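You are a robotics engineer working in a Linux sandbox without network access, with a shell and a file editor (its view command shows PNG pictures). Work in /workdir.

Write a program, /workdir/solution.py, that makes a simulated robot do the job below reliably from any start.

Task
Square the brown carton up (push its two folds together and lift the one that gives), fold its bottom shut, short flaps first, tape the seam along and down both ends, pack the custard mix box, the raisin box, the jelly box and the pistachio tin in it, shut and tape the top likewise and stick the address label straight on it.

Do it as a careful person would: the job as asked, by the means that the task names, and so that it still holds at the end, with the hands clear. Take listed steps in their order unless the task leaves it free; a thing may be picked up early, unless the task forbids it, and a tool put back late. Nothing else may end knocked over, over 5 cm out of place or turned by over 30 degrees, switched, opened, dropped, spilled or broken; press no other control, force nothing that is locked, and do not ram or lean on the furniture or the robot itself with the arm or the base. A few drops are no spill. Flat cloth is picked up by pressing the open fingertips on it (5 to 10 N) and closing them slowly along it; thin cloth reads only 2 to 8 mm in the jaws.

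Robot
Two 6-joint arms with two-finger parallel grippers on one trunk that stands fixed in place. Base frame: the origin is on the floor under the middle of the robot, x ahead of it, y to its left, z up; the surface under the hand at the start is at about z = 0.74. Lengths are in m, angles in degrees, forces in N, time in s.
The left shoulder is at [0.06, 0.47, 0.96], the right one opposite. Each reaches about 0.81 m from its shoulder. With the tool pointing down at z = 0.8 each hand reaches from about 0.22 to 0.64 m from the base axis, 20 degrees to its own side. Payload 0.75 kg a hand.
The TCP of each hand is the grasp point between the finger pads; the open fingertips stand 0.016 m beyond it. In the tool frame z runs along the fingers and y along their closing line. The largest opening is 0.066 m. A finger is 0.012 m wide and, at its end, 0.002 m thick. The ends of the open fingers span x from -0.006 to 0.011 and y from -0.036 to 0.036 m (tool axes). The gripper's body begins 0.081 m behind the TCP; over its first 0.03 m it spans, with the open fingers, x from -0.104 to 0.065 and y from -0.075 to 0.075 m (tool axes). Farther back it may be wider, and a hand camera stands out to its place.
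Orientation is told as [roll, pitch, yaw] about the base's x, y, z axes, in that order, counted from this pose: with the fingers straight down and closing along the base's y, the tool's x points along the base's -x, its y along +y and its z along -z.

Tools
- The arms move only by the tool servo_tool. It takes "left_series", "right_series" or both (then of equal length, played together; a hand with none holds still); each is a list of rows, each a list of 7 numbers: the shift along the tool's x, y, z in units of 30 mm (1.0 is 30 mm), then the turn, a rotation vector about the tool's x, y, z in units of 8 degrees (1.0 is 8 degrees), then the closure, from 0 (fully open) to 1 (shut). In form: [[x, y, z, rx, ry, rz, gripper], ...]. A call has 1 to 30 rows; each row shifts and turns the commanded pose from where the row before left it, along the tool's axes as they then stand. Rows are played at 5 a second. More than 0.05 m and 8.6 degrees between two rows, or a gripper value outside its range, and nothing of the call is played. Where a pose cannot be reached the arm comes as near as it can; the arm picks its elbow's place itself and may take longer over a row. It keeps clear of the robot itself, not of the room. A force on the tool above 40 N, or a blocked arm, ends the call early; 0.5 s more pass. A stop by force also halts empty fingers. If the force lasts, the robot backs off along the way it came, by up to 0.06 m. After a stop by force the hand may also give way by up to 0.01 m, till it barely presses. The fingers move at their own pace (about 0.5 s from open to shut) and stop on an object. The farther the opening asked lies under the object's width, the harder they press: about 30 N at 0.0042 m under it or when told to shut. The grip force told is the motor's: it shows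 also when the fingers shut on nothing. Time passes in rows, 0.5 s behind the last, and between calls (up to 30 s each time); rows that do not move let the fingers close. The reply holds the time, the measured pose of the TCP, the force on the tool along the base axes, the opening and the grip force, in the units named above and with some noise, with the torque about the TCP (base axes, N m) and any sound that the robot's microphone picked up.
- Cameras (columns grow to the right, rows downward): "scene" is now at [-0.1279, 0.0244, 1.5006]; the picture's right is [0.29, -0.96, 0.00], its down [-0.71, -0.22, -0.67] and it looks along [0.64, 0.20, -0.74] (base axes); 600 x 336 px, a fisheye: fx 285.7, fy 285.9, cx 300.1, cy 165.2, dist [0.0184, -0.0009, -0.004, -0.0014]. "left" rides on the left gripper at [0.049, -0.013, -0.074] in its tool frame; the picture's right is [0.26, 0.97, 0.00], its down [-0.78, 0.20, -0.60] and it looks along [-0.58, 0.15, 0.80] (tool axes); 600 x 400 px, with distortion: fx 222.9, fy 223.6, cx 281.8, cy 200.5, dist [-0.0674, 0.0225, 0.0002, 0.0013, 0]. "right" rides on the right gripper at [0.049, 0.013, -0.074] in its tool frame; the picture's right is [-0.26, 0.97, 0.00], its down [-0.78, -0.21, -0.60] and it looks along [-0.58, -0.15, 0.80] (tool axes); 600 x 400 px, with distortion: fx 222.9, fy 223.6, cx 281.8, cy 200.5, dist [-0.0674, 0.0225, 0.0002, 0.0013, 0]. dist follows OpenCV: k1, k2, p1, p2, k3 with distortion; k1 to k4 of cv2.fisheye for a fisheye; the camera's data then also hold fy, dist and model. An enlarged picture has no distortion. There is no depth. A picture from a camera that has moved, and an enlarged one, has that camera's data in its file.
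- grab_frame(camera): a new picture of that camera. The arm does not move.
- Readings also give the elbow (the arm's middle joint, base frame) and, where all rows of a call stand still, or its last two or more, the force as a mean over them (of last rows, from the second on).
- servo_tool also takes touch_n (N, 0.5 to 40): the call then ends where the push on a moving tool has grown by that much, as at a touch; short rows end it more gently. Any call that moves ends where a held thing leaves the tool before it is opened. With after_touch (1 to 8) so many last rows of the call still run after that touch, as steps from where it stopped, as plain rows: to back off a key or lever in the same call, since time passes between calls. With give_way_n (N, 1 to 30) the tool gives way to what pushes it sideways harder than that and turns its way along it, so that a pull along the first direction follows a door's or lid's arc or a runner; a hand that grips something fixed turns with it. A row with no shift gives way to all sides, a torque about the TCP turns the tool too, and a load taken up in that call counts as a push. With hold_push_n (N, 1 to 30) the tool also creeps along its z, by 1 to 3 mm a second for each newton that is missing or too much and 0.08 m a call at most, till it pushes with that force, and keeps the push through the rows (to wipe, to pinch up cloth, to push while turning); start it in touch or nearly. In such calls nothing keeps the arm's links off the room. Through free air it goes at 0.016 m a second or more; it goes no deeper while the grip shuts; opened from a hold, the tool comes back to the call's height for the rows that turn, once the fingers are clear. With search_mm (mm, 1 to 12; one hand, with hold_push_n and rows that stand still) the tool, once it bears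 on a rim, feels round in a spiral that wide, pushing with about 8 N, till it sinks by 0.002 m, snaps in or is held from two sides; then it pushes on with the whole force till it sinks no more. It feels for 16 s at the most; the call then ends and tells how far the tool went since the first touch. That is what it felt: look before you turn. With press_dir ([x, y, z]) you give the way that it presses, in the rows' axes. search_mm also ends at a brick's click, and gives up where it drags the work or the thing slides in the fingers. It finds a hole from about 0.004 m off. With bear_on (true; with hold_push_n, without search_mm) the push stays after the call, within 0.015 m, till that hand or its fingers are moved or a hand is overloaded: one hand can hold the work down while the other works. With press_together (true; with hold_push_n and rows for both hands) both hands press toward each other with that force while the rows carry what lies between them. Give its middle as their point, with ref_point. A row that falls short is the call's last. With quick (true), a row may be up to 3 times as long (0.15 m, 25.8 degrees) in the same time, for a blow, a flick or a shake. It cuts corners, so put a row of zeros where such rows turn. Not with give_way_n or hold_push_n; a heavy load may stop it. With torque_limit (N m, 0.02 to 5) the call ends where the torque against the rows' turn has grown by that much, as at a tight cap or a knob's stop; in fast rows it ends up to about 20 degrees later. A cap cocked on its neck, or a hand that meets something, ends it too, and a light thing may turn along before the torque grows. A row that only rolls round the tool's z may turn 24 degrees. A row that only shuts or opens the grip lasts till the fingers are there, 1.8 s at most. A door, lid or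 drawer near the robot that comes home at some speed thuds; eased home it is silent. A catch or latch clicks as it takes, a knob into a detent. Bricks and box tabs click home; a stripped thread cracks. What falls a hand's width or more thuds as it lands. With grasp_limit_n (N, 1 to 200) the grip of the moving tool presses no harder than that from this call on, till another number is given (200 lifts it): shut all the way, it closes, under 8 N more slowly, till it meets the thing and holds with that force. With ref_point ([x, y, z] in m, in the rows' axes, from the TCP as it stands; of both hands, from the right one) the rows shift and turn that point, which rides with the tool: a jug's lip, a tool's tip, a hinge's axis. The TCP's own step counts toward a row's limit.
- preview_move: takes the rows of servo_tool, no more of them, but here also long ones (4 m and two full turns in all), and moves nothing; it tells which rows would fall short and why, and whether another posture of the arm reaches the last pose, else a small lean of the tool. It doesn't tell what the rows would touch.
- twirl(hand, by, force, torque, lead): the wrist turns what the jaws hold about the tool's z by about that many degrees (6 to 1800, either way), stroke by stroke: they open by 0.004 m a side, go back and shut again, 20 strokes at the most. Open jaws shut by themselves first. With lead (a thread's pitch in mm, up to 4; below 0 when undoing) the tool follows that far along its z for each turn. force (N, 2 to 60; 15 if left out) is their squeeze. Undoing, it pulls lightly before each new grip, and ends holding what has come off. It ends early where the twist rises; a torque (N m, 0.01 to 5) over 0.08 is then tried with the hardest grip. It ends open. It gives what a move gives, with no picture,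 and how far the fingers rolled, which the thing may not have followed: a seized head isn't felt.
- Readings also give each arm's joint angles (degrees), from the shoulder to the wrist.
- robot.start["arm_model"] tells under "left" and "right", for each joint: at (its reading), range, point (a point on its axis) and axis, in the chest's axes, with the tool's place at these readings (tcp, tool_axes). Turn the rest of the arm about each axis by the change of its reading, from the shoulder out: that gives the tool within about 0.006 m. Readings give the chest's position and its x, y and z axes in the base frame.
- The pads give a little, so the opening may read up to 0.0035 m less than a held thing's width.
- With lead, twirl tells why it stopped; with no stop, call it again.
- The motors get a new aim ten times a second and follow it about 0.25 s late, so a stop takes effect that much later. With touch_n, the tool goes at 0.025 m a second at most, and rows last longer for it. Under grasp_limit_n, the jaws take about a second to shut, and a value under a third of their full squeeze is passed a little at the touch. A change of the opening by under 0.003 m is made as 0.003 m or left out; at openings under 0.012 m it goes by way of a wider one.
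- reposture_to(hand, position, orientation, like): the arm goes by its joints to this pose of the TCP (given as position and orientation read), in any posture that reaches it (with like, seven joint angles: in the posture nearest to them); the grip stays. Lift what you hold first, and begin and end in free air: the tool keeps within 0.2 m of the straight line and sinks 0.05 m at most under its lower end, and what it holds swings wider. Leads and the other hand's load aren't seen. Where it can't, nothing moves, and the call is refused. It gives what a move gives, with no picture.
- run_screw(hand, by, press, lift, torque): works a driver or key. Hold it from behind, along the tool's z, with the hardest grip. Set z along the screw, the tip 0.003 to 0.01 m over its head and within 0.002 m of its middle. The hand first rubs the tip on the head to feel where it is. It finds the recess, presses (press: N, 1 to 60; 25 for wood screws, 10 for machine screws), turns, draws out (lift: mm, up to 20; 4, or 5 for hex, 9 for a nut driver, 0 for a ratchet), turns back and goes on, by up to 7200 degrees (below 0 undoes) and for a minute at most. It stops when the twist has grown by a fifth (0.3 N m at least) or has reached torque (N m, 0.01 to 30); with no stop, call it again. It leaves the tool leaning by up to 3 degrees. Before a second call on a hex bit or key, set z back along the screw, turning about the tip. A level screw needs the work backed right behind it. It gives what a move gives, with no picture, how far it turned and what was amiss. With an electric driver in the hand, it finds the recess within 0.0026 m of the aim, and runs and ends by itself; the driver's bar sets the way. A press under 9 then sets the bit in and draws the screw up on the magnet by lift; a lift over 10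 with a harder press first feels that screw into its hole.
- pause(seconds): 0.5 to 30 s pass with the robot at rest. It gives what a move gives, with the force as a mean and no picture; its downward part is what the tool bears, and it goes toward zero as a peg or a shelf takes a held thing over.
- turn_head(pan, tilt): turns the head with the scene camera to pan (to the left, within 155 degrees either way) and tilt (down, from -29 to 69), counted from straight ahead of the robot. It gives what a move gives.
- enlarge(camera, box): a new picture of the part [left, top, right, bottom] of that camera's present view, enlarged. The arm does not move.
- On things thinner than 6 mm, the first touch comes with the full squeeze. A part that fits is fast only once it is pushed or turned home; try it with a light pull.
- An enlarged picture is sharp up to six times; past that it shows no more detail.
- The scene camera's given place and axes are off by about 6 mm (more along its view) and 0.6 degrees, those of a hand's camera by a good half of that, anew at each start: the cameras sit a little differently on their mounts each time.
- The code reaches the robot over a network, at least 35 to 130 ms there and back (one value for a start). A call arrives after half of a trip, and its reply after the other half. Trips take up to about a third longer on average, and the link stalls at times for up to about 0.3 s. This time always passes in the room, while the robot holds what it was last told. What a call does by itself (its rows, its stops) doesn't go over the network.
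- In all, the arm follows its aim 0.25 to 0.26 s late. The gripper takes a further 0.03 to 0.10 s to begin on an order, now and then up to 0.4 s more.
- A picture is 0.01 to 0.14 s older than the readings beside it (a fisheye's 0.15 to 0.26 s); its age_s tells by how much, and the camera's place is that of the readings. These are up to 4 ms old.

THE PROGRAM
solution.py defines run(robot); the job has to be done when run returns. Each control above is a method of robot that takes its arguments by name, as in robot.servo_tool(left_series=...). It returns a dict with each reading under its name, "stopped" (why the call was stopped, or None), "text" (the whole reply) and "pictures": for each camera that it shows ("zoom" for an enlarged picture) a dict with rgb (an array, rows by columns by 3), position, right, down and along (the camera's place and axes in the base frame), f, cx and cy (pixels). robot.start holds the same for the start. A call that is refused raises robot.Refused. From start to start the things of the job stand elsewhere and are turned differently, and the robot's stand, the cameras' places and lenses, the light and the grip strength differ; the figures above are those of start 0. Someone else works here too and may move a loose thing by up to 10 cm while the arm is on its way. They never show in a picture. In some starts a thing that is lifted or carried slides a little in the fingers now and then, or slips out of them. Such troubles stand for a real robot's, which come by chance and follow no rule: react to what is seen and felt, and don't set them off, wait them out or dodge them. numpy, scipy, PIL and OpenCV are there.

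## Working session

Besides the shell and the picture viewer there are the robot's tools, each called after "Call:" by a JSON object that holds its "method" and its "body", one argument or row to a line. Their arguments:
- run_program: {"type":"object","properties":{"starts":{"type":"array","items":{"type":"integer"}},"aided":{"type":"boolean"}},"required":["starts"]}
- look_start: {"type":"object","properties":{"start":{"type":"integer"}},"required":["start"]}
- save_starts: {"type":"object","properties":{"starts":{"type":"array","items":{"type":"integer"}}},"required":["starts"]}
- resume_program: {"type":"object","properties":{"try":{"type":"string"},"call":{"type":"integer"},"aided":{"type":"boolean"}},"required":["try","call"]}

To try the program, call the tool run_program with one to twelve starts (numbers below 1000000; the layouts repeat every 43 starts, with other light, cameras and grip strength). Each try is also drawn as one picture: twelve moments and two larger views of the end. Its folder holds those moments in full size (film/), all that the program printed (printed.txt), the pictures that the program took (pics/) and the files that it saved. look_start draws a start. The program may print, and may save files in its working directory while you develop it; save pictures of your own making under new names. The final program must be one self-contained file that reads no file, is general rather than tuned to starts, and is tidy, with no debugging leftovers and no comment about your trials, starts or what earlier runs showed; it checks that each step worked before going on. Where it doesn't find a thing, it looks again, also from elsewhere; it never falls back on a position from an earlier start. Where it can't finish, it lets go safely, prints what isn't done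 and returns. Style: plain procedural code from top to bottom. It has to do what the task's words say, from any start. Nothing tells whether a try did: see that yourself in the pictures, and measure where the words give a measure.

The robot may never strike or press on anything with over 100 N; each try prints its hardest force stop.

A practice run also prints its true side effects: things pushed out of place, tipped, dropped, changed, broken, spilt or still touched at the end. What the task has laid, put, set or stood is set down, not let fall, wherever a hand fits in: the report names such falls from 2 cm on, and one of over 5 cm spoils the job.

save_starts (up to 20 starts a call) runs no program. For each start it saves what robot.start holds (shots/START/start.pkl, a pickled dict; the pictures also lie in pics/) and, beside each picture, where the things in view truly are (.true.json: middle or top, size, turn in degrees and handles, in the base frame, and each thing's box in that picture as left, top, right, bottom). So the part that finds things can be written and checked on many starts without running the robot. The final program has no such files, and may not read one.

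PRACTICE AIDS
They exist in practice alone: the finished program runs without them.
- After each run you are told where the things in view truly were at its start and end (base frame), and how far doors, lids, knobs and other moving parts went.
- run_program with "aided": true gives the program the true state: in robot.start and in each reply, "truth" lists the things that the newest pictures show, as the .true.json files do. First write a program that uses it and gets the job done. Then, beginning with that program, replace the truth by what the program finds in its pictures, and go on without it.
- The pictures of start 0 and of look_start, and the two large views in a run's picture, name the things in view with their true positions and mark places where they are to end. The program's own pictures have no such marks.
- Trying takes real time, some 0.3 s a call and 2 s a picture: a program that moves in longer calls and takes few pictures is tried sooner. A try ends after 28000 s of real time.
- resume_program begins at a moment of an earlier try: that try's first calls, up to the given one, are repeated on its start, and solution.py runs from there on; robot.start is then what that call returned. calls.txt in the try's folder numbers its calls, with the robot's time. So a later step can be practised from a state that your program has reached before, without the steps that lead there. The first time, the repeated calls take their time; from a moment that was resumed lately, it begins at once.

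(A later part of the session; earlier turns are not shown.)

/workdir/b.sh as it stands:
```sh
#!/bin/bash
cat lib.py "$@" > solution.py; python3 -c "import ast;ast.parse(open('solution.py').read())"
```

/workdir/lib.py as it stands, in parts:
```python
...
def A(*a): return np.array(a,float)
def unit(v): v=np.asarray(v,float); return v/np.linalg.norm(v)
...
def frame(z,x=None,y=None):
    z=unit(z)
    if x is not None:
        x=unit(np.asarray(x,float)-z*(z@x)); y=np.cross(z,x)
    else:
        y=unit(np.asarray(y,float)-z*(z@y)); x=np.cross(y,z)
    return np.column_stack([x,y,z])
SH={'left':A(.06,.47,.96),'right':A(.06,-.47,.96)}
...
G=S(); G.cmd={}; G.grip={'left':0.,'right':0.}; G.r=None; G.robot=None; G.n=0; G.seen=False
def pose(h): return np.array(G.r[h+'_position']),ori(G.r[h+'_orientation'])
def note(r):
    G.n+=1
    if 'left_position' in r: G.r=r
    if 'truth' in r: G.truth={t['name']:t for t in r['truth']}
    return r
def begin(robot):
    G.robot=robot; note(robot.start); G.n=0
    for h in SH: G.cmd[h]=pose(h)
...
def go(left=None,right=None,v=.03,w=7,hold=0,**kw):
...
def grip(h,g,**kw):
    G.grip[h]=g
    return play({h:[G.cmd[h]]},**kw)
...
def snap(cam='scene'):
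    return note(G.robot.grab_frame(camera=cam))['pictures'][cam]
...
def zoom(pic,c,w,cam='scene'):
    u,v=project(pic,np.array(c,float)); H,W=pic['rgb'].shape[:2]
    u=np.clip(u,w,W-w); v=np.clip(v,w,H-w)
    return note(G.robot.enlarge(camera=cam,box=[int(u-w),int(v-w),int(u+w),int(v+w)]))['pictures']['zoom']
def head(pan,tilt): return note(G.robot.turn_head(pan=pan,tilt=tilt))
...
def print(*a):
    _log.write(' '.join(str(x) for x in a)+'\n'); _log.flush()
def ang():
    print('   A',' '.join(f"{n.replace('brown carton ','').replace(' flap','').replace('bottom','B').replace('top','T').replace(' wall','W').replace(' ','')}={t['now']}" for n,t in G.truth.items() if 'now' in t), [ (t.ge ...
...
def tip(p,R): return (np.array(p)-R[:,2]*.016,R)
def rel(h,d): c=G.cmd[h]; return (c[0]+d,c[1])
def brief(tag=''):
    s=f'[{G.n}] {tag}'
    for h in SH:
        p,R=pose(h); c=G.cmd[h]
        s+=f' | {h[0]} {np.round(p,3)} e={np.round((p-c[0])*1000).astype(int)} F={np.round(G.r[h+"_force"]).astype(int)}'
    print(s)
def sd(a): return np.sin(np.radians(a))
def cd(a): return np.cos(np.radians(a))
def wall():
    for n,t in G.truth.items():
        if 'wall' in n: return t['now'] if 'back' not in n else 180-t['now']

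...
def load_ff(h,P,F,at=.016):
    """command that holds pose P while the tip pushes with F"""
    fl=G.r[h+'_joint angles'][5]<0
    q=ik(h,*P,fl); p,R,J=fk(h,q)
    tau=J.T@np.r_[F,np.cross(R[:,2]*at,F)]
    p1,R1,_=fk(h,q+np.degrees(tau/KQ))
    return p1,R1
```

```bash
cd /workdir; R=$(ls -d runs/* | sort -V | tail -1); grep -v STOP $R/log.txt | grep -v " F0 " | sed 's/e=\[[^]]*\]//g'
```

```text
[5] touched | l [0.396 0.102 0.767]  F=[ 1 -1 -1] | r [ 0.397 -0.3    0.759]  F=[ 1  0 -1]
[10] 1 7 F3 2.0 dz [np.float64(2.8), np.float64(1.8)] | l [0.393 0.082 0.771]  F=[-3  2  2] | r [ 0.396 -0.28   0.767]  F=[ 1  0 -3]
[11] 1 7 F6 2.0 dz [np.float64(3.0), np.float64(3.4)] | l [0.39  0.075 0.771]  F=[-3  3  1] | r [ 0.396 -0.273  0.769]  F=[ 0  0 -2]
[12] 1 7 F9 2.0 dz [np.float64(4.0), np.float64(4.8)] | l [0.391 0.067 0.772]  F=[-3  2  2] | r [ 0.395 -0.267  0.77 ]  F=[-2 -1  0]
[13] 1 7 F12 2.0 dz [np.float64(3.8), np.float64(5.6)] | l [0.39  0.06  0.772]  F=[-4  4  1] | r [ 0.395 -0.26   0.771]  F=[-2 -1  2]
[14] 1 7 F15 2.0 dz [np.float64(3.4), np.float64(2.0)] | l [0.39  0.052 0.772]  F=[-3  4  1] | r [ 0.395 -0.253  0.768]  F=[-3  0  2]
[15] 1 7 F18 2.0 dz [np.float64(3.8), np.float64(1.4)] | l [0.389 0.044 0.772]  F=[-3  3  1] | r [ 0.394 -0.247  0.767]  F=[-3  0  1]
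[16] 1 7 F21 2.0 dz [np.float64(3.7), np.float64(0.7)] | l [0.389 0.036 0.772]  F=[-2  2  2] | r [ 0.392 -0.24   0.766]  F=[-3 -2  2]
[17] 1 7 F24 2.0 dz [np.float64(3.2), np.float64(1.1)] | l [0.389 0.028 0.771]  F=[-4  3  2] | r [ 0.394 -0.233  0.767]  F=[-3 -1  1]
[21] 2.0 | l [0.396 0.102 0.793]  F=[ 3 -3 -4] | r [ 0.399 -0.298  0.802]  F=[ 4  0 -3]
[24] touched | l [0.398 0.105 0.754]  F=[0 0 0] | r [ 0.396 -0.302  0.755]  F=[ 0 -1 -2]
[28] 1 5 F3 2.0 dz [np.float64(1.5), np.float64(2.1)] | l [0.399 0.089 0.757]  F=[-3  6  3] | r [ 0.398 -0.286  0.762]  F=[ 0 -4  0]
[29] 1 5 F6 2.0 dz [np.float64(1.4), np.float64(2.4)] | l [0.4   0.089 0.757]  F=[-4 11  3] | r [ 0.4   -0.287  0.762]  F=[ 0 -7  0]
[30] 1 5 F9 2.0 dz [np.float64(1.4), np.float64(1.9)] | l [0.401 0.088 0.757]  F=[1 9 1] | r [ 0.399 -0.287  0.762]  F=[  2 -11   0]
[31] 1 5 F12 2.0 dz [np.float64(1.3), np.float64(1.0)] | l [0.402 0.088 0.756]  F=[ 2 13  2] | r [ 0.397 -0.287  0.761]  F=[  4 -13   1]
[32] 1 5 F15 2.0 dz [np.float64(0.9), np.float64(1.1)] | l [0.402 0.089 0.756]  F=[ 5 14  5] | r [ 0.397 -0.287  0.761]  F=[  2 -18   3]
[33] 1 5 F18 2.0 dz [np.float64(0.9), np.float64(1.1)] | l [0.402 0.089 0.756]  F=[ 7 15  3] | r [ 0.397 -0.287  0.761]  F=[  0 -19   2]
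[34] 1 5 F21 2.0 dz [np.float64(0.9), np.float64(1.2)] | l [0.4   0.089 0.756]  F=[ 7 19  3] | r [ 0.397 -0.286  0.761]  F=[  3 -24   4]
[35] 1 5 F24 2.0 dz [np.float64(1.1), np.float64(1.3)] | l [0.4   0.089 0.756]  F=[-3  3  4] | r [ 0.397 -0.287  0.761]  F=[ 0 -1  0]
[39] 2.0 | l [0.398 0.104 0.78 ]  F=[ 3 -3 -3] | r [ 0.395 -0.3    0.795]  F=[ 3  2 -3]
[42] touched | l [0.399 0.102 0.754]  F=[0 0 0] | r [ 0.394 -0.302  0.757]  F=[ 0  0 -2]
[46] 1 9 F3 2.0 dz [np.float64(2.6), np.float64(1.3)] | l [0.395 0.082 0.758]  F=[-3  2  2] | r [ 0.392 -0.283  0.767]  F=[-1  0 -2]
[47] 1 9 F6 2.0 dz [np.float64(3.6), np.float64(2.7)] | l [0.394 0.074 0.759]  F=[-4  3  1] | r [ 0.391 -0.276  0.769]  F=[-2  0  0]
[48] 1 9 F9 2.0 dz [np.float64(2.9), np.float64(5.7)] | l [0.393 0.067 0.758]  F=[-3  3  1] | r [ 0.394 -0.27   0.772]  F=[-3 -1  2]
[49] 1 9 F12 2.0 dz [np.float64(3.5), np.float64(3.2)] | l [0.392 0.059 0.759]  F=[-4  3  2] | r [ 0.39  -0.264  0.769]  F=[-2 -1  2]
[50] 1 9 F15 2.0 dz [np.float64(4.8), np.float64(2.8)] | l [0.392 0.052 0.76 ]  F=[-3  3  3] | r [ 0.392 -0.258  0.769]  F=[-2 -2  2]
[51] 1 9 F18 2.0 dz [np.float64(5.0), np.float64(1.7)] | l [0.393 0.044 0.76 ]  F=[-4  4  3] | r [ 0.391 -0.252  0.768]  F=[-1 -1  2]
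[52] 1 9 F21 2.0 dz [np.float64(4.9), np.float64(1.0)] | l [0.393 0.037 0.76 ]  F=[-4  5  4] | r [ 0.39  -0.245  0.767]  F=[-4  0  2]
[53] 1 9 F24 2.0 dz [np.float64(4.9), np.float64(1.1)] | l [0.393 0.029 0.76 ]  F=[-3  4  5] | r [ 0.39  -0.238  0.767]  F=[-3 -1  2]
[57] 2.0 | l [0.398 0.104 0.782]  F=[ 4 -2 -3] | r [ 0.395 -0.302  0.803]  F=[ 4  1 -4]
[60] touched | l [0.394 0.043 0.754]  F=[-1  1  2] | r [ 0.415 -0.362  0.769]  F=[-1  0  3]
[64] 3 7 F3 2.0 dz [np.float64(4.6), np.float64(0.7)] | l [0.39  0.022 0.762]  F=[-2  4  4] | r [ 0.413 -0.341  0.776]  F=[ 0  0 -3]
[65] 3 7 F6 2.0 dz [np.float64(4.7), np.float64(2.5)] | l [0.391 0.016 0.762]  F=[-2  4  3] | r [ 0.412 -0.335  0.778]  F=[ 0  0 -2]
[66] 3 7 F9 2.0 dz [np.float64(4.8), np.float64(3.8)] | l [0.391 0.009 0.762]  F=[-3  5  2] | r [ 0.412 -0.329  0.78 ]  F=[-2  0  0]
[67] 3 7 F12 2.0 dz [np.float64(4.8), np.float64(4.2)] | l [0.388 0.003 0.762]  F=[-3  4  4] | r [ 0.41  -0.321  0.78 ]  F=[-1  0  2]
[68] 3 7 F15 2.0 dz [np.float64(5.1), np.float64(2.1)] | l [ 0.389 -0.006  0.762]  F=[-3  5  3] | r [ 0.411 -0.314  0.778]  F=[-2  0  2]
[69] 3 7 F18 2.0 dz [np.float64(4.9), np.float64(0.3)] | l [ 0.389 -0.013  0.762]  F=[-2  4  2] | r [ 0.409 -0.307  0.776]  F=[-3 -1  2]
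[70] 3 7 F21 2.0 dz [np.float64(4.9), np.float64(0.5)] | l [ 0.389 -0.021  0.762]  F=[-2  4  2] | r [ 0.409 -0.3    0.776]  F=[-3 -1  2]
[71] 3 7 F24 2.0 dz [np.float64(5.2), np.float64(0.6)] | l [ 0.388 -0.029  0.762]  F=[-3  4  3] | r [ 0.408 -0.293  0.776]  F=[-3  0  2]
[75] 2.0 | l [0.394 0.044 0.78 ]  F=[ 4 -4 -4] | r [ 0.414 -0.362  0.812]  F=[ 3  0 -3]
```

```bash
cd /workdir; cat > e2.py <<'E'
def run(robot):
    begin(robot)
    head(-8,55)
    G.grip['right']=1;G.grip['left']=1
    first=True
    for al,ar,hl,hr,FF in ((26,35,0,5,12),(26,35,0,5,20),(26,35,0,2,20),(20,20,0,1,20)):
        w=G.truth['brown carton back wall']; ax=-unit(w['axis']*A(1,1,0)); u=np.cross(Z,ax)
        fr=A(*w['pivot']); fr[2]=.74; fl=fr+u*.36; piv=fr+u*.15
        RL=frame(-u*sd(al)-Z*cd(al),x=-ax); RR=frame(u*sd(ar)-Z*cd(ar),x=-ax)
        if first: go(left=tip(fl+u*.01+Z*.2,RL),right=tip(fr-u*.01+Z*.2,RR))
        go(left=tip(fl+u*.01+Z*.02,RL),right=tip(fr-u*.01+Z*.02,RR),hold=1)
        go(left=tip(fl+u*.01-Z*.003,RL),right=tip(fr-u*.01-Z*.003,RR),v=.004,hold=1); brief('touched')
        if first: p=snap()
        first=False
        ref={'left':pose('left')[0]+Z*.001*hl,'right':pose('right')[0]+Z*.001*hr}
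        off={h:np.zeros(3) for h in SH}
        for i,(F,up) in enumerate(((0,0),(0,0),(0,0),(4,0),(8,0),(FF*.8,0),(FF,0),(FF,3),(FF,6),(FF,10),(FF,15),(FF,25))):
            T={}
            for h,sg,R in (('left',-1,RL),('right',1,RR)):
                e=ref[h]-pose(h)[0]; e-=u*(e@u)
                if i and not (up and h=='right'): off[h]+=e*.6
                T[h]=load_ff(h,(ref[h]+off[h]+u*sg*min(.011,.004*i)+Z*up*.001*(h=='right'),R),u*sg*F)
            go(**T,v=.005,hold=2)
            if i>4: brief(f'{hl} {hr} F{F} {wall()} dz {[int(round((pose(h)[0]-ref[h])[2]*1000)) for h in SH]}')
            if wall()>8 or G.r['stopped']: break
        zoom(p,fr,25); zoom(p,fl,25)
        go(left=(ref['left']+Z*.003,RL),right=(ref['right']+Z*.01,RR),v=.01)
        go(left=rel('left',Z*.03),right=rel('right',Z*.03)); brief(wall())
E
./b.sh e2.py
```

```text
(no output)
```

Call:
{"method": "run_program", "body": {
  "starts": [19],
  "aided": true
}}

```text
start 19: the program ran to its end; ended at 96 s after 75 calls; force stops 0; side effects: none; picture: runs/010_start19/film.png
truly, at the start (base frame, m): brown carton middle [0.397, -0.025, 0.742], turned -90.0 degrees; custard mix box middle [0.288, 0.195, 0.771], turned -87.0 degrees; brown carton inside top [0.35, -0.025, 0.818], turned -90.0 degrees; raisin box middle [0.398, 0.19, 0.765], turned -87.0 degrees; jelly box middle [0.398, 0.31, 0.764], turned -3.0 degrees; pistachio tin middle [0.288, 0.32, 0.771], turned -90.0 degrees; address label middle [0.572, 0.2, 0.815], turned -90.0 degrees; brown carton left bottom flap middle [0.31, 0.005, 0.748], turned to 0.0 degrees (shut 90.0, open 0.0); brown carton front bottom flap middle [0.306, -0.025, 0.742], turned to 0.0 degrees (shut 90.0, open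 0.0); brown carton left wall middle [0.397, 0.005, 0.748], turned to 2.0 degrees (shut 90.0, open 0.0); brown carton back bottom flap middle [0.306, -0.175, 0.751], turned to 0.0 degrees (shut 90.0, open 0.0); brown carton back wall middle [0.397, -0.175, 0.751], turned to 178.0 degrees (shut 90.0, open 0.0); brown carton left top flap middle [0.485, 0.005, 0.748], turned to 0.0 degrees (shut 90.0, open 0.0); brown carton front top flap middle [0.489, -0.025, 0.742], turned to 0.0 degrees (shut 90.0, open 0.0); brown carton back top flap middle [0.489, -0.175, 0.751], turned to 0.0 degrees (shut 90.0, open 0.0); goods board middle [0.348, 0.25, 0.745], turned -90.0 degrees
truly, at the end (base frame, m): brown carton middle [0.403, -0.017, 0.742], turned -87.0 degrees; custard mix box middle [0.288, 0.195, 0.771], turned -87.0 degrees; brown carton inside top [0.356, -0.02, 0.818], turned -87.0 degrees; raisin box middle [0.398, 0.19, 0.765], turned -87.0 degrees; jelly box middle [0.398, 0.31, 0.764], turned -3.0 degrees; pistachio tin middle [0.288, 0.32, 0.771], turned -90.0 degrees; address label middle [0.572, 0.2, 0.815], turned -90.0 degrees; brown carton left wall middle [0.401, 0.013, 0.748], turned to 2.0 degrees (shut 90.0, open 0.0); brown carton right wall middle [0.412, -0.197, 0.744], turned to 2.0 degrees (shut 90.0, open 0.0); brown carton back wall middle [0.411, -0.167, 0.751], turned to 178.0 degrees (shut 90.0, open 0.0); brown carton left bottom flap middle [0.314, 0.008, 0.748], turned to 0.0 degrees (shut 90.0, open 0.0); brown carton left top flap middle [0.489, 0.017, 0.748], turned to 0.1 degrees (shut 90.0, open 0.0); brown carton right bottom flap middle [0.325, -0.202, 0.744], turned to -0.0 degrees (shut 90.0, open 0.0); goods board middle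 [0.348, 0.25, 0.745], turned -90.0 degrees; brown carton back bottom flap middle [0.32, -0.172, 0.751], turned to 0.3 degrees (shut 90.0, open 0.0); brown carton front bottom flap middle [0.312, -0.022, 0.742], turned to 0.4 degrees (shut 90.0, open 0.0)
truly, parts that move: brown carton left bottom flap turns from 90 (shut) to 0 (open) degrees: 0 at the start, 0 to 0.1 on the way, 0 at the end; brown carton front bottom flap turns from 90 (shut) to 0 (open) degrees: 0 at the start, 0 to 0.4 on the way, 0.4 at the end; brown carton left wall turns from 90 (shut) to 0 (open) degrees: 2 at the start, 2 to 9.1 on the way, 2 at the end; brown carton back bottom flap turns from 90 (shut) to 0 (open) degrees: 0 at the start, 0 to 0.3 on the way, 0.3 at the end; brown carton back wall turns from 90 (shut) to 0 (open) degrees: 178 at the start, 170.9 to 178 on the way, 178 at the end; brown carton left top flap turns from 90 (shut) to 0 (open) degrees: 0 at the start, 0 to 0.1 on the way, 0.1 at the end; brown carton front top flap turns from 90 (shut) to 0 (open) degrees: 0 at the start, 0 to 0 on the way, 0 at the end; brown carton back top flap turns from 90 (shut) to 0 (open) degrees: 0 at the start, 0 to 0.3 on the way, 0.3 at the end
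```

```bash
cd /workdir; R=$(ls -d runs/* | sort -V | tail -1); cat $R/log.txt | sed 's/e=\[[^]]*\]//g' | cut -c1-130
```

```text
[4] touched | l [0.397 0.097 0.755]  F=[-4  5  6] | r [ 0.395 -0.295  0.754]  F=[-4 -1  6]
[11] 0 5 F9.600000000000001 2.0 dz [0, 1] | l [0.402 0.09  0.755]  F=[ 5 12  1] | r [ 0.397 -0.284  0.76 ]  F=[  1 -12  -3]
[12] 0 5 F12 2.0 dz [0, 2] | l [0.402 0.09  0.755]  F=[ 6 10  1] | r [ 0.397 -0.284  0.76 ]  F=[  1 -15  -3]
[13] 0 5 F12 2.0 dz [0, 3] | l [0.4   0.091 0.754]  F=[ 7 10  2] | r [ 0.397 -0.284  0.762]  F=[  2 -13  -4]
[14] 0 5 F12 2.0 dz [0, 7] | l [0.399 0.091 0.754]  F=[ 7 10  2] | r [ 0.398 -0.283  0.765]  F=[  2 -13  -4]
[15] 0 5 F12 2.0 dz [0, 10] | l [0.398 0.092 0.755]  F=[ 7 10  2] | r [ 0.399 -0.283  0.769]  F=[  2 -13  -4]
[16] 0 5 F12 2.0 dz [0, 15] | l [0.397 0.092 0.755]  F=[ 6 10  2] | r [ 0.399 -0.283  0.774]  F=[  2 -12  -5]
[17] 0 5 F12 2.0 dz [0, 26] | l [0.396 0.091 0.754]  F=[ 6 11  1] | r [ 0.399 -0.282  0.784]  F=[  1 -13  -4]
[21] 2.0 | l [0.396 0.098 0.779]  F=[ 2 -2 -3] | r [ 0.395 -0.291  0.794]  F=[ 3  0 -2]
[23] touched | l [0.392 0.1   0.755]  F=[0 1 2] | r [ 0.399 -0.291  0.753]  F=[-6 -2  9]
[29] 0 5 F16.0 2.0 dz [1, 2] | l [0.398 0.093 0.757]  F=[ 2 19  2] | r [ 0.399 -0.281  0.76 ]  F=[  1 -22  -3]
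[30] 0 5 F20 2.0 dz [1, 2] | l [0.398 0.093 0.757]  F=[ 2 24  3] | r [ 0.4   -0.281  0.76 ]  F=[  1 -27   1]
[31] 0 5 F20 2.0 dz [1, 2] | l [0.398 0.093 0.757]  F=[ 5 21  4] | r [ 0.401 -0.281  0.761]  F=[  2 -26  -3]
[32] 0 5 F20 2.0 dz [1, 6] | l [0.398 0.093 0.757]  F=[ 7 19  2] | r [ 0.402 -0.281  0.764]  F=[  1 -23  -4]
[33] 0 5 F20 2.0 dz [1, 10] | l [0.398 0.094 0.757]  F=[ 8 19  3] | r [ 0.403 -0.28   0.768]  F=[  2 -24  -4]
[34] 0 5 F20 2.0 dz [2, 16] | l [0.397 0.094 0.757]  F=[ 8 19  3] | r [ 0.403 -0.28   0.774]  F=[  2 -23  -3]
STOP 35 stopped in row 4 (left hand): the arm was blocked; the commanded pose is now the measured one
[35] 0 5 F20 2.0 dz [2, 27] | l [0.397 0.094 0.757]  F=[-3  3  5] | r [ 0.405 -0.279  0.785]  F=[-1 -2  2]
[39] 2.0 | l [0.39 0.1  0.78]  F=[ 2 -3 -3] | r [ 0.398 -0.291  0.791]  F=[ 3  1 -4]
[41] touched | l [0.401 0.103 0.754]  F=[-4  4  3] | r [ 0.408 -0.293  0.754]  F=[-9 -4 14]
[47] 0 2 F16.0 2.0 dz [3, 0] | l [0.406 0.091 0.758]  F=[-4 20  2] | r [ 0.407 -0.283  0.756]  F=[ -1 -18  -1]
[48] 0 2 F20 2.0 dz [3, 1] | l [0.407 0.091 0.758]  F=[ 0 24  2] | r [ 0.407 -0.283  0.756]  F=[ -1 -24   0]
[49] 0 2 F20 2.0 dz [3, 1] | l [0.408 0.091 0.757]  F=[ 1 21  2] | r [ 0.407 -0.283  0.756]  F=[ -2 -23  -3]
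[50] 0 2 F20 2.0 dz [2, 3] | l [0.408 0.091 0.757]  F=[ 2 23  9] | r [ 0.407 -0.284  0.758]  F=[  0 -22  -5]
[51] 0 2 F20 2.0 dz [2, 6] | l [0.408 0.091 0.757]  F=[ 6 20  7] | r [ 0.408 -0.283  0.762]  F=[  1 -23  -4]
[52] 0 2 F20 2.0 dz [2, 12] | l [0.408 0.091 0.757]  F=[ 7 18  7] | r [ 0.409 -0.283  0.768]  F=[  2 -21  -4]
[53] 0 2 F20 2.0 dz [2, 22] | l [0.406 0.092 0.757]  F=[ 9 17  7] | r [ 0.41  -0.282  0.778]  F=[  2 -21  -3]
[57] 2.0 | l [0.4   0.106 0.78 ]  F=[ 3 -2 -3] | r [ 0.406 -0.294  0.788]  F=[ 3  1 -4]
[59] touched | l [0.399 0.104 0.755]  F=[-4  3  4] | r [ 0.412 -0.29   0.754]  F=[-8 -4 13]
[65] 0 1 F16.0 2.0 dz [3, 2] | l [0.403 0.092 0.758]  F=[-3 20  2] | r [ 0.414 -0.279  0.758]  F=[ -4 -18   2]
[66] 0 1 F20 2.0 dz [3, 2] | l [0.405 0.093 0.758]  F=[ 0 23  1] | r [ 0.416 -0.279  0.758]  F=[  1 -23   2]
[67] 0 1 F20 2.7 dz [2, 2] | l [0.406 0.092 0.758]  F=[ 2 22  5] | r [ 0.415 -0.279  0.757]  F=[  2 -22   0]
[68] 0 1 F20 2.7 dz [2, 2] | l [0.406 0.092 0.757]  F=[ 3 22  9] | r [ 0.415 -0.279  0.757]  F=[  1 -22  -2]
[69] 0 1 F20 3.3 dz [2, 3] | l [0.406 0.092 0.757]  F=[ 4 20  9] | r [ 0.413 -0.279  0.759]  F=[  4 -21  -4]
[70] 0 1 F20 5.3 dz [2, 8] | l [0.405 0.092 0.757]  F=[ 7 18  8] | r [ 0.412 -0.279  0.764]  F=[  4 -21  -3]
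[71] 0 1 F20 9.1 dz [2, 18] | l [0.404 0.092 0.757]  F=[ 8 16  8] | r [ 0.411 -0.278  0.774]  F=[  2 -19  -3]
[75] 2.0 | l [0.396 0.106 0.777]  F=[ 1  0 -3] | r [ 0.41  -0.291  0.787]  F=[ 4  2 -2]
```

```bash
cd /workdir; cat > e2.py <<'E'
def run(robot):
    begin(robot)
    head(-8,55)
    G.grip['right']=1;G.grip['left']=1
    first=True
    for al,ar,hl,hr,FF in [(al,ar,0,hr,FF) for al,ar,hr in ((20,20,1),(20,20,4),(10,10,1),(0,0,1),(20,10,1),(10,20,1),(26,20,1),(20,26,1),(20,15,1),(15,15,1)) for FF in (10,18)]:
        w=G.truth['brown carton back wall']; ax=-unit(w['axis']*A(1,1,0)); u=np.cross(Z,ax)
        fr=A(*w['pivot']); fr[2]=.74; fl=fr+u*.36; piv=fr+u*.15
        RL=frame(-u*sd(al)-Z*cd(al),x=-ax); RR=frame(u*sd(ar)-Z*cd(ar),x=-ax)
        if first: go(left=tip(fl+u*.01+Z*.2,RL),right=tip(fr-u*.01+Z*.2,RR))
        go(left=[tip(fl+u*.012+Z*.02,RL),tip(fl+u*.012-Z*.001,RL)],right=[tip(fr-u*.012+Z*.02,RR),tip(fr-u*.012-Z*.001,RR)],v=.006,hold=1)
        if first: p=snap()
        first=False
        ref={'left':tip(fl+Z*.001*(hl+.5),RL)[0],'right':tip(fr+Z*.001*(hr+.5),RR)[0]}
        off={h:np.zeros(3) for h in SH}; out=''
        for i,(F,up) in enumerate(((0,0),(4,0),(FF*.6,0),(FF,0),(FF,5),(FF,15))):
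            T={}
            for h,sg,R in (('left',-1,RL),('right',1,RR)):
                e=ref[h]-pose(h)[0]; e-=u*(e@u)
                if i and not (up and h=='right'): off[h]+=e*.6
                T[h]=load_ff(h,(ref[h]+off[h]-u*sg*.005+Z*up*.001*(h=='right'),R),u*sg*F)
            go(**T,v=.005,hold=2)
            if i>2: out+=f' | {wall()} dz {[int(round((pose(h)[0]-ref[h])[2]*1000)) for h in SH]} F{[round(G.r[h+"_force"]@u) for h in SH]}'
            if wall()>8 or G.r['stopped']: break
        print(al,ar,hl,hr,FF,out, 'span',round((pose('left')[0]+pose('left')[1][:,2]*.016-pose('right')[0]-pose('right')[1][:,2]*.016)@u,4))
        go(left=[(ref['left']+u*.012+Z*.003,RL),(ref['left']+u*.012+Z*.02,RL)],right=[(ref['right']-u*.012+Z*.005,RR),(ref['right']-u*.012+Z*.02,RR)],v=.01)
E
./b.sh e2.py
```

```text
(no output)
```

Call:
{"method": "run_program", "body": {
  "starts": [19],
  "aided": true
}}

```text
start 19: the program ran to its end; ended at 277 s after 164 calls; force stops 0; side effects: none; picture: runs/011_start19/film.png
truly, at the start (base frame, m): brown carton middle [0.397, -0.025, 0.742], turned -90.0 degrees; custard mix box middle [0.288, 0.195, 0.771], turned -87.0 degrees; brown carton inside top [0.35, -0.025, 0.818], turned -90.0 degrees; raisin box middle [0.398, 0.19, 0.765], turned -87.0 degrees; jelly box middle [0.398, 0.31, 0.764], turned -3.0 degrees; pistachio tin middle [0.288, 0.32, 0.771], turned -90.0 degrees; address label middle [0.572, 0.2, 0.815], turned -90.0 degrees; brown carton left bottom flap middle [0.31, 0.005, 0.748], turned to 0.0 degrees (shut 90.0, open 0.0); brown carton front bottom flap middle [0.306, -0.025, 0.742], turned to 0.0 degrees (shut 90.0, open 0.0); brown carton left wall middle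 [0.397, 0.005, 0.748], turned to 2.0 degrees (shut 90.0, open 0.0); brown carton back bottom flap middle [0.306, -0.175, 0.751], turned to 0.0 degrees (shut 90.0, open 0.0); brown carton back wall middle [0.397, -0.175, 0.751], turned to 178.0 degrees (shut 90.0, open 0.0); brown carton left top flap middle [0.485, 0.005, 0.748], turned to 0.0 degrees (shut 90.0, open 0.0); brown carton front top flap middle [0.489, -0.025, 0.742], turned to 0.0 degrees (shut 90.0, open 0.0); brown carton back top flap middle [0.489, -0.175, 0.751], turned to 0.0 degrees (shut 90.0, open 0.0); goods board middle [0.348, 0.25, 0.745], turned -90.0 degrees
truly, at the end (base frame, m): brown carton middle [0.386, 0.026, 0.742], turned -91.0 degrees; custard mix box middle [0.288, 0.197, 0.771], turned -87.0 degrees; brown carton inside top [0.339, 0.027, 0.818], turned -91.0 degrees; raisin box middle [0.398, 0.192, 0.765], turned -87.0 degrees; jelly box middle [0.398, 0.312, 0.764], turned -3.0 degrees; pistachio tin middle [0.288, 0.322, 0.771], turned -90.0 degrees; address label middle [0.572, 0.2, 0.815], turned -90.0 degrees; brown carton left wall middle [0.386, 0.056, 0.748], turned to 2.0 degrees (shut 90.0, open 0.0); brown carton left bottom flap middle [0.299, 0.058, 0.748], turned to 0.1 degrees (shut 90.0, open 0.0); brown carton front bottom flap middle [0.294, 0.028, 0.742], turned to 0.1 degrees (shut 90.0, open 0.0); brown carton left top flap middle [0.474, 0.055, 0.748], turned to 0.0 degrees (shut 90.0, open 0.0); brown carton front top flap middle [0.477, 0.025, 0.742], turned to 0.2 degrees (shut 90.0, open 0.0); brown carton right wall middle [0.383, -0.154, 0.744], turned to 2.0 degrees (shut 90.0, open 0.0); goods board middle [0.348, 0.252, 0.745], turned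 -90.0 degrees; brown carton right bottom flap middle [0.295, -0.152, 0.744], turned to 0.0 degrees (shut 90.0, open 0.0); red tape gun middle [0.468, -0.44, 0.769], turned 10.0 degrees
truly, parts that move: brown carton left bottom flap turns from 90 (shut) to 0 (open) degrees: 0 at the start, 0 to 0.1 on the way, 0.1 at the end; brown carton front bottom flap turns from 90 (shut) to 0 (open) degrees: 0 at the start, 0 to 0.1 on the way, 0.1 at the end; brown carton left wall turns from 90 (shut) to 0 (open) degrees: 2 at the start, 2 to 3.9 on the way, 2 at the end; brown carton back bottom flap turns from 90 (shut) to 0 (open) degrees: 0 at the start, 0 to 0.2 on the way, 0.2 at the end; brown carton back wall turns from 90 (shut) to 0 (open) degrees: 178 at the start, 176.1 to 178 on the way, 178 at the end; brown carton left top flap turns from 90 (shut) to 0 (open) degrees: 0 at the start, 0 to 0 on the way, 0 at the end; brown carton front top flap turns from 90 (shut) to 0 (open) degrees: 0 at the start, 0 to 0.4 on the way, 0.2 at the end; brown carton back top flap turns from 90 (shut) to 0 (open) degrees: 0 at the start, 0 to 0.2 on the way, 0.2 at the end
```

```bash
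cd /workdir; R=$(ls -d runs/* | sort -V | tail -1); cat $R/log.txt | cut -c1-150
```

```text
20 20 0 1 10  | 2.0 dz [3, 2] F[12, -12] | 2.0 dz [3, 2] F[11, -12] | 2.0 dz [2, 7] F[10, -10] span 0.36
20 20 0 1 18  | 2.0 dz [3, 2] F[23, -22] | 2.0 dz [4, 2] F[20, -20] | 2.0 dz [2, 7] F[17, -18] span 0.3597
20 20 0 4 10  | 2.0 dz [2, 2] F[11, -12] | 2.0 dz [2, 1] F[9, -12] | 2.0 dz [2, 11] F[10, -10] span 0.3605
20 20 0 4 18  | 2.0 dz [3, 3] F[21, -21] | 2.0 dz [3, 3] F[18, -19] | 2.0 dz [2, 11] F[19, -18] span 0.3597
10 10 0 1 10  | 2.0 dz [3, 3] F[13, -15] | 2.0 dz [3, 3] F[13, -14] | 2.0 dz [2, 6] F[10, -9] span 0.3627
10 10 0 1 18  | 2.0 dz [4, 3] F[22, -24] | 2.0 dz [4, 3] F[21, -21] | 2.0 dz [2, 6] F[19, -19] span 0.3627
0 0 0 1 10  | 2.0 dz [2, 3] F[10, -17] | 2.0 dz [2, 3] F[11, -14] | 2.0 dz [2, 5] F[9, -10] span 0.3666
0 0 0 1 18  | 2.0 dz [3, 3] F[19, -28] | 2.0 dz [3, 3] F[20, -25] | 2.0 dz [3, 4] F[18, -19] span 0.3657
20 10 0 1 10  | 2.0 dz [3, 2] F[15, -16] | 2.0 dz [3, 2] F[13, -13] | 2.0 dz [2, 7] F[10, -10] span 0.3627
20 10 0 1 18  | 2.0 dz [2, 3] F[19, -23] | 2.0 dz [2, 3] F[19, -21] | 2.0 dz [2, 8] F[16, -19] span 0.3628
10 20 0 1 10  | 2.0 dz [3, 1] F[14, -13] | 2.0 dz [3, 1] F[13, -11] | 2.0 dz [2, 7] F[13, -10] span 0.3604
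10 20 0 1 18  | 2.0 dz [3, 3] F[20, -24] | 2.0 dz [2, 4] F[18, -19] | 3.9 dz [2, 8] F[18, -16] span 0.3599
26 20 0 1 10  | 2.0 dz [3, 2] F[16, -15] | 2.0 dz [3, 3] F[15, -11] | 3.3 dz [2, 7] F[12, -11] span 0.3595
26 20 0 1 18  | 2.0 dz [5, 4] F[24, -23] | 2.0 dz [5, 4] F[24, -21] | 2.1 dz [5, 9] F[23, -19] span 0.3594
20 26 0 1 10  | 2.0 dz [4, 2] F[15, -14] | 2.0 dz [4, 2] F[13, -12] | 2.0 dz [2, 8] F[10, -9] span 0.3589
20 26 0 1 18  | 2.0 dz [4, 2] F[22, -21] | 2.0 dz [4, 2] F[19, -19] | 2.1 dz [2, 9] F[17, -18] span 0.3591
20 15 0 1 10  | 2.0 dz [4, 1] F[14, -15] | 2.0 dz [4, 2] F[13, -11] | 2.0 dz [2, 8] F[11, -9] span 0.3609
20 15 0 1 18  | 2.0 dz [6, 3] F[24, -24] | 2.0 dz [5, 3] F[22, -19] | 2.0 dz [6, 8] F[20, -18] span 0.3608
15 15 0 1 10  | 2.0 dz [4, 2] F[13, -15] | 2.0 dz [2, 3] F[9, -11] | 2.0 dz [2, 6] F[9, -9] span 0.3616
15 15 0 1 18  | 2.0 dz [12, 6] F[4, -2] | 2.0 dz [9, 6] F[6, -2] | 2.0 dz [9, 13] F[7, 1] span 0.284
```

```bash
cd /workdir; sed -i 's/^KQ=.*/KQ=A(68,240,220,55,70,10)/' lib.py; cat > e2.py <<'E'
def tipz(h): p,R=pose(h); return (p+R[:,2]*.016)[2]-.74
def run(robot):
    begin(robot)
    head(-8,55)
    G.grip['right']=1;G.grip['left']=1
    first=True; rng=np.random.default_rng(1)
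    home=None
    for k in range(45):
        al,ar,hl,hr,FF=rng.integers(5,30),rng.integers(10,42),rng.uniform(-1,4),rng.uniform(0,9),15
        w=G.truth['brown carton back wall']; ax=-unit(w['axis']*A(1,1,0)); u=np.cross(Z,ax)
        fr=A(*w['pivot']); fr[2]=.74; fl=fr+u*.36; piv=fr+u*.15
        RL=frame(-u*sd(al)-Z*cd(al),x=-ax); RR=frame(u*sd(ar)-Z*cd(ar),x=-ax)
        if first: go(left=tip(fl+u*.01+Z*.2,RL),right=tip(fr-u*.01+Z*.2,RR)); p=snap(); home=(fl-u*.015,fr-u*.015)
        first=False
        go(left=[tip(fl+u*.012+Z*.02,RL),tip(fl+u*.012+Z*.001*hl,RL)],right=[tip(fr-u*.012+Z*.02,RR),tip(fr-u*.012+Z*.001*hr,RR)],v=.008,hold=1)
        dl=np.clip(home[0]-fl,-.006,.006); dr=np.clip(home[1]-fr,-.006,.006)
        ref={'left':tip(fl+Z*.001*hl,RL)[0],'right':tip(fr+Z*.001*hr,RR)[0]}
        sh={'left':dl,'right':dr}
        off={h:np.zeros(3) for h in SH}; out=''
        for i,(F,up) in enumerate(((0,0),(3,0),(8,0),(FF,0),(FF,25))):
            T={}
            for h,sg,R in (('left',-1,RL),('right',1,RR)):
                e=(ref[h]-pose(h)[0])*Z
                if not (up and h=='right'): off[h]+=e*.6
                T[h]=load_ff(h,(ref[h]+off[h]+(sh[h] if i>1 else 0)-u*sg*(.008 if i==0 else .003)+Z*up*.001*(h=='right'),R),u*sg*F)
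            go(**T,v=.006,hold=1)
            if i>2: out+=f' | z {tipz("left")*1000:4.1f} {tipz("right")*1000:4.1f} F{G.r["left_force"]@u:3.0f} Fz{G.r["left_force"][2]:3.0f} piv {(G.truth["brown carton back wall"]["pivot"][2]-.749)*1000:3.0f} W {wall():.1f}'
            if G.r['stopped']: break
        print(f'{al:2d} {ar:2d}',out)
        go(left=[(ref['left']+u*.012+Z*.003,RL),(ref['left']+u*.012+Z*.02,RL)],right=[(ref['right']-u*.014+Z*.005,RR),(ref['right']-u*.014+Z*.02,RR)],v=.01)
E
./b.sh e2.py
```

```text
(no output)
```

Call:
{"method": "run_program", "body": {
  "starts": [19],
  "aided": true
}}

```text
start 19: the program ran to its end; ended at 523 s after 315 calls; force stops 1, the hardest at 40 N; side effects: none; picture: runs/012_start19/film.png
truly, at the start (base frame, m): brown carton middle [0.397, -0.025, 0.742], turned -90.0 degrees; custard mix box middle [0.288, 0.195, 0.771], turned -87.0 degrees; brown carton inside top [0.35, -0.025, 0.818], turned -90.0 degrees; raisin box middle [0.398, 0.19, 0.765], turned -87.0 degrees; jelly box middle [0.398, 0.31, 0.764], turned -3.0 degrees; pistachio tin middle [0.288, 0.32, 0.771], turned -90.0 degrees; address label middle [0.572, 0.2, 0.815], turned -90.0 degrees; brown carton left bottom flap middle [0.31, 0.005, 0.748], turned to 0.0 degrees (shut 90.0, open 0.0); brown carton front bottom flap middle [0.306, -0.025, 0.742], turned to 0.0 degrees (shut 90.0, open 0.0); brown carton left wall middle [0.397, 0.005, 0.748], turned to 2.0 degrees (shut 90.0, open 0.0); brown carton back bottom flap middle [0.306, -0.175, 0.751], turned to 0.0 degrees (shut 90.0, open 0.0); brown carton back wall middle [0.397, -0.175, 0.751], turned to 178.0 degrees (shut 90.0, open 0.0); brown carton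 left top flap middle [0.485, 0.005, 0.748], turned to 0.0 degrees (shut 90.0, open 0.0); brown carton front top flap middle [0.489, -0.025, 0.742], turned to 0.0 degrees (shut 90.0, open 0.0); brown carton back top flap middle [0.489, -0.175, 0.751], turned to 0.0 degrees (shut 90.0, open 0.0); goods board middle [0.348, 0.25, 0.745], turned -90.0 degrees
truly, at the end (base frame, m): brown carton middle [0.393, -0.048, 0.742], turned -91.0 degrees; custard mix box middle [0.288, 0.195, 0.771], turned -87.0 degrees; brown carton inside top [0.346, -0.047, 0.818], turned -91.0 degrees; raisin box middle [0.398, 0.19, 0.765], turned -87.0 degrees; jelly box middle [0.398, 0.31, 0.764], turned -3.0 degrees; pistachio tin middle [0.288, 0.32, 0.771], turned -90.0 degrees; address label middle [0.572, 0.2, 0.815], turned -90.0 degrees; brown carton left wall middle [0.393, -0.017, 0.748], turned to 2.0 degrees (shut 90.0, open 0.0); brown carton right wall middle [0.39, -0.228, 0.744], turned to 2.0 degrees (shut 90.0, open 0.0); brown carton left bottom flap middle [0.306, -0.016, 0.748], turned to 0.3 degrees (shut 90.0, open 0.0); brown carton back wall middle [0.39, -0.197, 0.751], turned to 178.0 degrees (shut 90.0, open 0.0); brown carton left top flap middle [0.481, -0.019, 0.748], turned to 0.2 degrees (shut 90.0, open 0.0); red tape gun middle [0.468, -0.44, 0.769], turned 10.0 degrees; brown carton right bottom flap middle [0.303, -0.226, 0.744], turned to -0.1 degrees (shut 90.0, open 0.0); brown carton front bottom flap middle [0.302, -0.046, 0.742], turned to 0.0 degrees (shut 90.0, open 0.0); brown carton back top flap middle [0.482, -0.199, 0.751], turned to 0.4 degrees (shut 90.0, open 0.0)
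truly, parts that move: brown carton left bottom flap turns from 90 (shut) to 0 (open) degrees: 0 at the start, 0 to 0.3 on the way, 0.3 at the end; brown carton front bottom flap turns from 90 (shut) to 0 (open) degrees: 0 at the start, 0 to 0.2 on the way, 0 at the end; brown carton left wall turns from 90 (shut) to 0 (open) degrees: 2 at the start, 2 to 10 on the way, 2 at the end; brown carton back bottom flap turns from 90 (shut) to 0 (open) degrees: 0 at the start, 0 to 0.5 on the way, 0.5 at the end; brown carton back wall turns from 90 (shut) to 0 (open) degrees: 178 at the start, 170 to 178 on the way, 178 at the end; brown carton left top flap turns from 90 (shut) to 0 (open) degrees: 0 at the start, -0.1 to 0.3 on the way, 0.2 at the end; brown carton front top flap turns from 90 (shut) to 0 (open) degrees: 0 at the start, 0 to 0.5 on the way, 0.1 at the end; brown carton back top flap turns from 90 (shut) to 0 (open) degrees: 0 at the start, -0.5 to 0.5 on the way, 0.4 at the end
```

```bash
cd /workdir; R=$(ls -d runs/* | sort -V | tail -1); grep -v STOP $R/log.txt | awk '{print $NF, $0}' | sort -rn | cut -d' ' -f2- | cut -c1-150
```

```text
16 15 
16 34  | z  2.6  8.4 F 15 Fz  2 piv   0 W 2.2 | z  2.6 28.5 F 16 Fz  3 piv  21 W 10.0
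23 35  | z  0.1  7.8 F 15 Fz  3 piv   0 W 2.0 | z  0.2 27.6 F 15 Fz  1 piv  20 W 9.7
27 37  | z  3.0  8.1 F 15 Fz  0 piv   0 W 2.1 | z  2.7 27.5 F 16 Fz  0 piv  20 W 9.6
26 36  | z  0.1  8.1 F 15 Fz  5 piv   0 W 2.1 | z  0.2 27.6 F 12 Fz  2 piv  20 W 9.6
10 28  | z  0.5  7.7 F 15 Fz  4 piv   0 W 2.0 | z  0.4 26.6 F 13 Fz  2 piv  19 W 9.5
 8 41  | z  4.2  7.8 F 18 Fz  2 piv   0 W 2.0 | z  4.1 26.9 F 16 Fz  0 piv  19 W 9.2
28 36  | z  3.9  5.9 F 19 Fz  2 piv  -1 W 2.0 | z  3.9 25.0 F 18 Fz  1 piv  18 W 9.1
10 28  | z  2.5  7.4 F 12 Fz  4 piv   0 W 2.0 | z  2.6 25.2 F 14 Fz  0 piv  18 W 9.0
28 18  | z  0.2  9.1 F 18 Fz  3 piv   0 W 2.1 | z  0.3 26.1 F 16 Fz  2 piv  17 W 8.6
19 26  | z -0.1  7.6 F 16 Fz  0 piv   0 W 2.0 | z -0.0 24.1 F 16 Fz -2 piv  17 W 8.5
27 16  | z  0.4  7.0 F 17 Fz  1 piv   0 W 2.0 | z  0.7 23.0 F 15 Fz  0 piv  16 W 8.2
16 16  | z  0.9  7.9 F 18 Fz  1 piv   0 W 2.0 | z  1.0 23.1 F 15 Fz  0 piv  15 W 8.0
12 12  | z  2.4  7.5 F 21 Fz  3 piv   0 W 2.0 | z  2.5 21.0 F 21 Fz  5 piv  13 W 2.1
29 40  | z  0.2  4.3 F 14 Fz  2 piv   2 W 2.0 | z  0.2 25.2 F 15 Fz  2 piv  23 W 2.0
27 10  | z  3.3  8.4 F 18 Fz  2 piv   0 W 2.0 | z  3.2 24.7 F 17 Fz  2 piv  16 W 2.0
25 40  | z  0.9  4.3 F 20 Fz  2 piv   1 W 2.0 | z  0.9 23.3 F 19 Fz  1 piv  21 W 2.0
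25 20  | z  3.6  2.9 F 20 Fz  1 piv   0 W 2.0 | z  3.8 20.8 F 17 Fz  1 piv  18 W 2.0
23 41  | z  0.0  3.0 F 13 Fz  5 piv   0 W 2.0 | z  0.0 22.4 F 13 Fz  3 piv  20 W 2.0
23 40  | z  2.4  5.0 F 19 Fz  2 piv   0 W 2.0 | z  2.4 24.9 F 17 Fz  1 piv  21 W 2.0
21 37  | z  3.9  5.2 F 18 Fz  2 piv  -1 W 2.0 | z  3.8 22.9 F 17 Fz -0 piv  17 W 2.0
20 18  | z -0.1  6.5 F 15 Fz  4 piv   0 W 2.0 | z -0.1 22.8 F 18 Fz  3 piv  17 W 2.0
20 13  | z  3.0  3.5 F 18 Fz  6 piv   0 W 2.0 | z  3.1 20.1 F 14 Fz  0 piv  17 W 2.0
19 21  | z  2.2  3.7 F 14 Fz  7 piv   0 W 2.0 | z  2.4 20.6 F 14 Fz  4 piv  17 W 2.0
17 10  | z  0.6  4.0 F 16 Fz  1 piv   0 W 2.0 | z  0.8 21.0 F 15 Fz -1 piv  16 W 2.0
16 26  | z  3.9  0.8 F 17 Fz  1 piv  -1 W 2.0 | z  4.0 19.6 F 17 Fz  0 piv  19 W 2.0
15 26  | z -0.2  5.6 F 16 Fz  3 piv   0 W 2.0 | z -0.2 22.3 F 15 Fz  2 piv  17 W 2.0
15 11  | z  2.4  5.3 F 21 Fz  6 piv   0 W 2.0 | z  2.5 19.3 F 15 Fz  3 piv  14 W 2.0
14 11  | z  2.7  8.4 F 16 Fz  3 piv   0 W 2.0 | z  2.9 23.5 F 14 Fz -0 piv  15 W 2.0
13 38  | z  2.9  5.5 F 19 Fz  2 piv   3 W 2.0 | z  2.6 23.0 F 18 Fz  5 piv  21 W 2.0
13 16  | z  0.2  8.5 F 17 Fz  5 piv   0 W 2.0 | z  0.4 24.6 F 17 Fz  4 piv  16 W 2.0
11 36  | z  2.3  5.1 F 21 Fz  1 piv   0 W 2.0 | z  2.4 22.0 F 20 Fz  3 piv  18 W 2.0
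11 33  | z  2.4  2.8 F 14 Fz  7 piv   0 W 2.0 | z  2.5 19.5 F 13 Fz  2 piv  17 W 2.0
11 20  | z  3.1  2.2 F 20 Fz  3 piv   0 W 2.0 | z  3.2 18.3 F 14 Fz -1 piv  16 W 2.0
11 17  | z  2.5  2.1 F 17 Fz  4 piv   0 W 2.0 | z  2.7 19.1 F 14 Fz  2 piv  17 W 2.0
 9 32  | z  1.7  3.4 F 22 Fz  6 piv   1 W 2.0 | z  2.2 22.1 F 21 Fz  6 piv  20 W 2.0
 9 20  | z  2.0  4.9 F 21 Fz  3 piv   0 W 2.0 | z  1.9 22.5 F 21 Fz  3 piv  18 W 2.0
 8 24  | z  0.7  2.5 F 20 Fz  1 piv   0 W 2.0 | z  0.4 22.3 F 20 Fz  2 piv  20 W 2.0
 8 13  | z  1.4  3.8 F 16 Fz  4 piv   0 W 2.0 | z  1.6 18.0 F 18 Fz  5 piv  15 W 2.0
 7 10  | z  4.3  5.6 F 22 Fz  4 piv  -1 W 2.0 | z  3.3 20.6 F 19 Fz  2 piv  14 W 2.0
 6 23  | z  2.9  5.0 F 17 Fz  4 piv   0 W 2.0 | z  2.9 21.6 F 15 Fz  4 piv  17 W 2.0
 6 18  | z  1.7  8.8 F 19 Fz  5 piv   0 W 2.0 | z  2.1 25.5 F 16 Fz  3 piv  17 W 2.0
 6 14  | z  2.5  6.7 F 17 Fz  8 piv   0 W 2.0 | z  2.8 23.2 F 15 Fz  2 piv  16 W 2.0
 5 33  | z  2.5  4.5 F 17 Fz  5 piv   2 W 2.0 | z  2.8 21.1 F 16 Fz  4 piv  19 W 2.0
 5 32  | z  1.9  3.3 F 20 Fz  5 piv   1 W 2.0 | z  1.7 21.9 F 21 Fz  5 piv  19 W 2.0
```

```bash
cd /workdir; cat > sq.py <<'E'
def tipz(h): p,R=pose(h); return (p+R[:,2]*.016)[2]-.74
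def crack():
    w=G.truth['brown carton back wall']; ax=-unit(w['axis']*A(1,1,0)); u=np.cross(Z,ax)
    fr=A(*w['pivot']); fr[2]=.74; fl=fr+u*.36
    G.grip['right']=1;G.grip['left']=1
    RLf=lambda a: frame(-u*sd(a)-Z*cd(a),x=-ax); RRf=lambda a: frame(u*sd(a)-Z*cd(a),x=-ax)
    RL,RR=RLf(22),RRf(35); hl,hr=1,8.3
    go(left=tip(fl+u*.01+Z*.2,RL),right=tip(fr-u*.01+Z*.2,RR))
    go(left=[tip(fl+u*.012+Z*.02,RL),tip(fl+u*.012+Z*.001*hl,RL)],right=[tip(fr-u*.012+Z*.02,RR),tip(fr-u*.012+Z*.001*hr,RR)],v=.012,hold=1)
    ref={'left':tip(fl+Z*.001*hl,RL)[0],'right':tip(fr+Z*.001*hr,RR)[0]}
    off={h:np.zeros(3) for h in SH}
    for i,(F,up) in enumerate(((0,0),(0,0),(3,0),(8,0),(15,0),(15,25))):
        T={}
        for h,sg,R in (('left',-1,RL),('right',1,RR)):
            e=(ref[h]-pose(h)[0])*Z
            if not (up and h=='right'): off[h]+=e*.6
            T[h]=load_ff(h,(ref[h]+off[h]-u*sg*(.008 if i<2 else .003)+Z*up*.001*(h=='right'),R),u*sg*F)
        go(**T,v=.006,hold=1); brief(f'{tipz("right"):.4f} {wall()}')
    return ax,u,fl,RLf,RRf
def arc(ax,u,fl,RLf,RRf,th,F,shift,al,ar):
    l=fl-u*shift; f=l-u*(.21+.15*cd(th))+Z*(.004+.15*sd(th)); d=unit(l-f)
    return dict(left=load_ff('left',tip(l+u*.002+Z*.002,RLf(al)),-u*F),right=load_ff('right',tip(f,RRf(ar)),d*F))
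E
cat > e2.py <<'E'
def run(robot):
    begin(robot)
    head(-8,55); p=snap()
    c=crack()
    for th,F,sh,al,ar in ((20,8,0,22,35),(30,4,.02,25,40),(45,2,.05,30,45),(60,2,.08,38,50),(75,2,.11,44,55),(90,2,.12,46,55),(98,2,.12,46,55)):
        go(**arc(*c,th,F,sh,al,ar),v=.01,hold=1); brief(f'{th} {wall()}')
        if th in (45,90): zoom(p,[.4,-.1,.8],100)
    note(robot.pause(seconds=3))
    for th in (85,70,55,40,25):
        go(**arc(*c,th,0,.12,46,55),v=.01,hold=1); brief(f'{th} {wall()}')
    go(right=rel('right',A(0,-.05,0)))
    ang(); note(robot.pause(seconds=10)); ang()
    zoom(p,[.4,-.1,.8],100)
E
./b.sh sq.py e2.py
```

```text
(no output)
```

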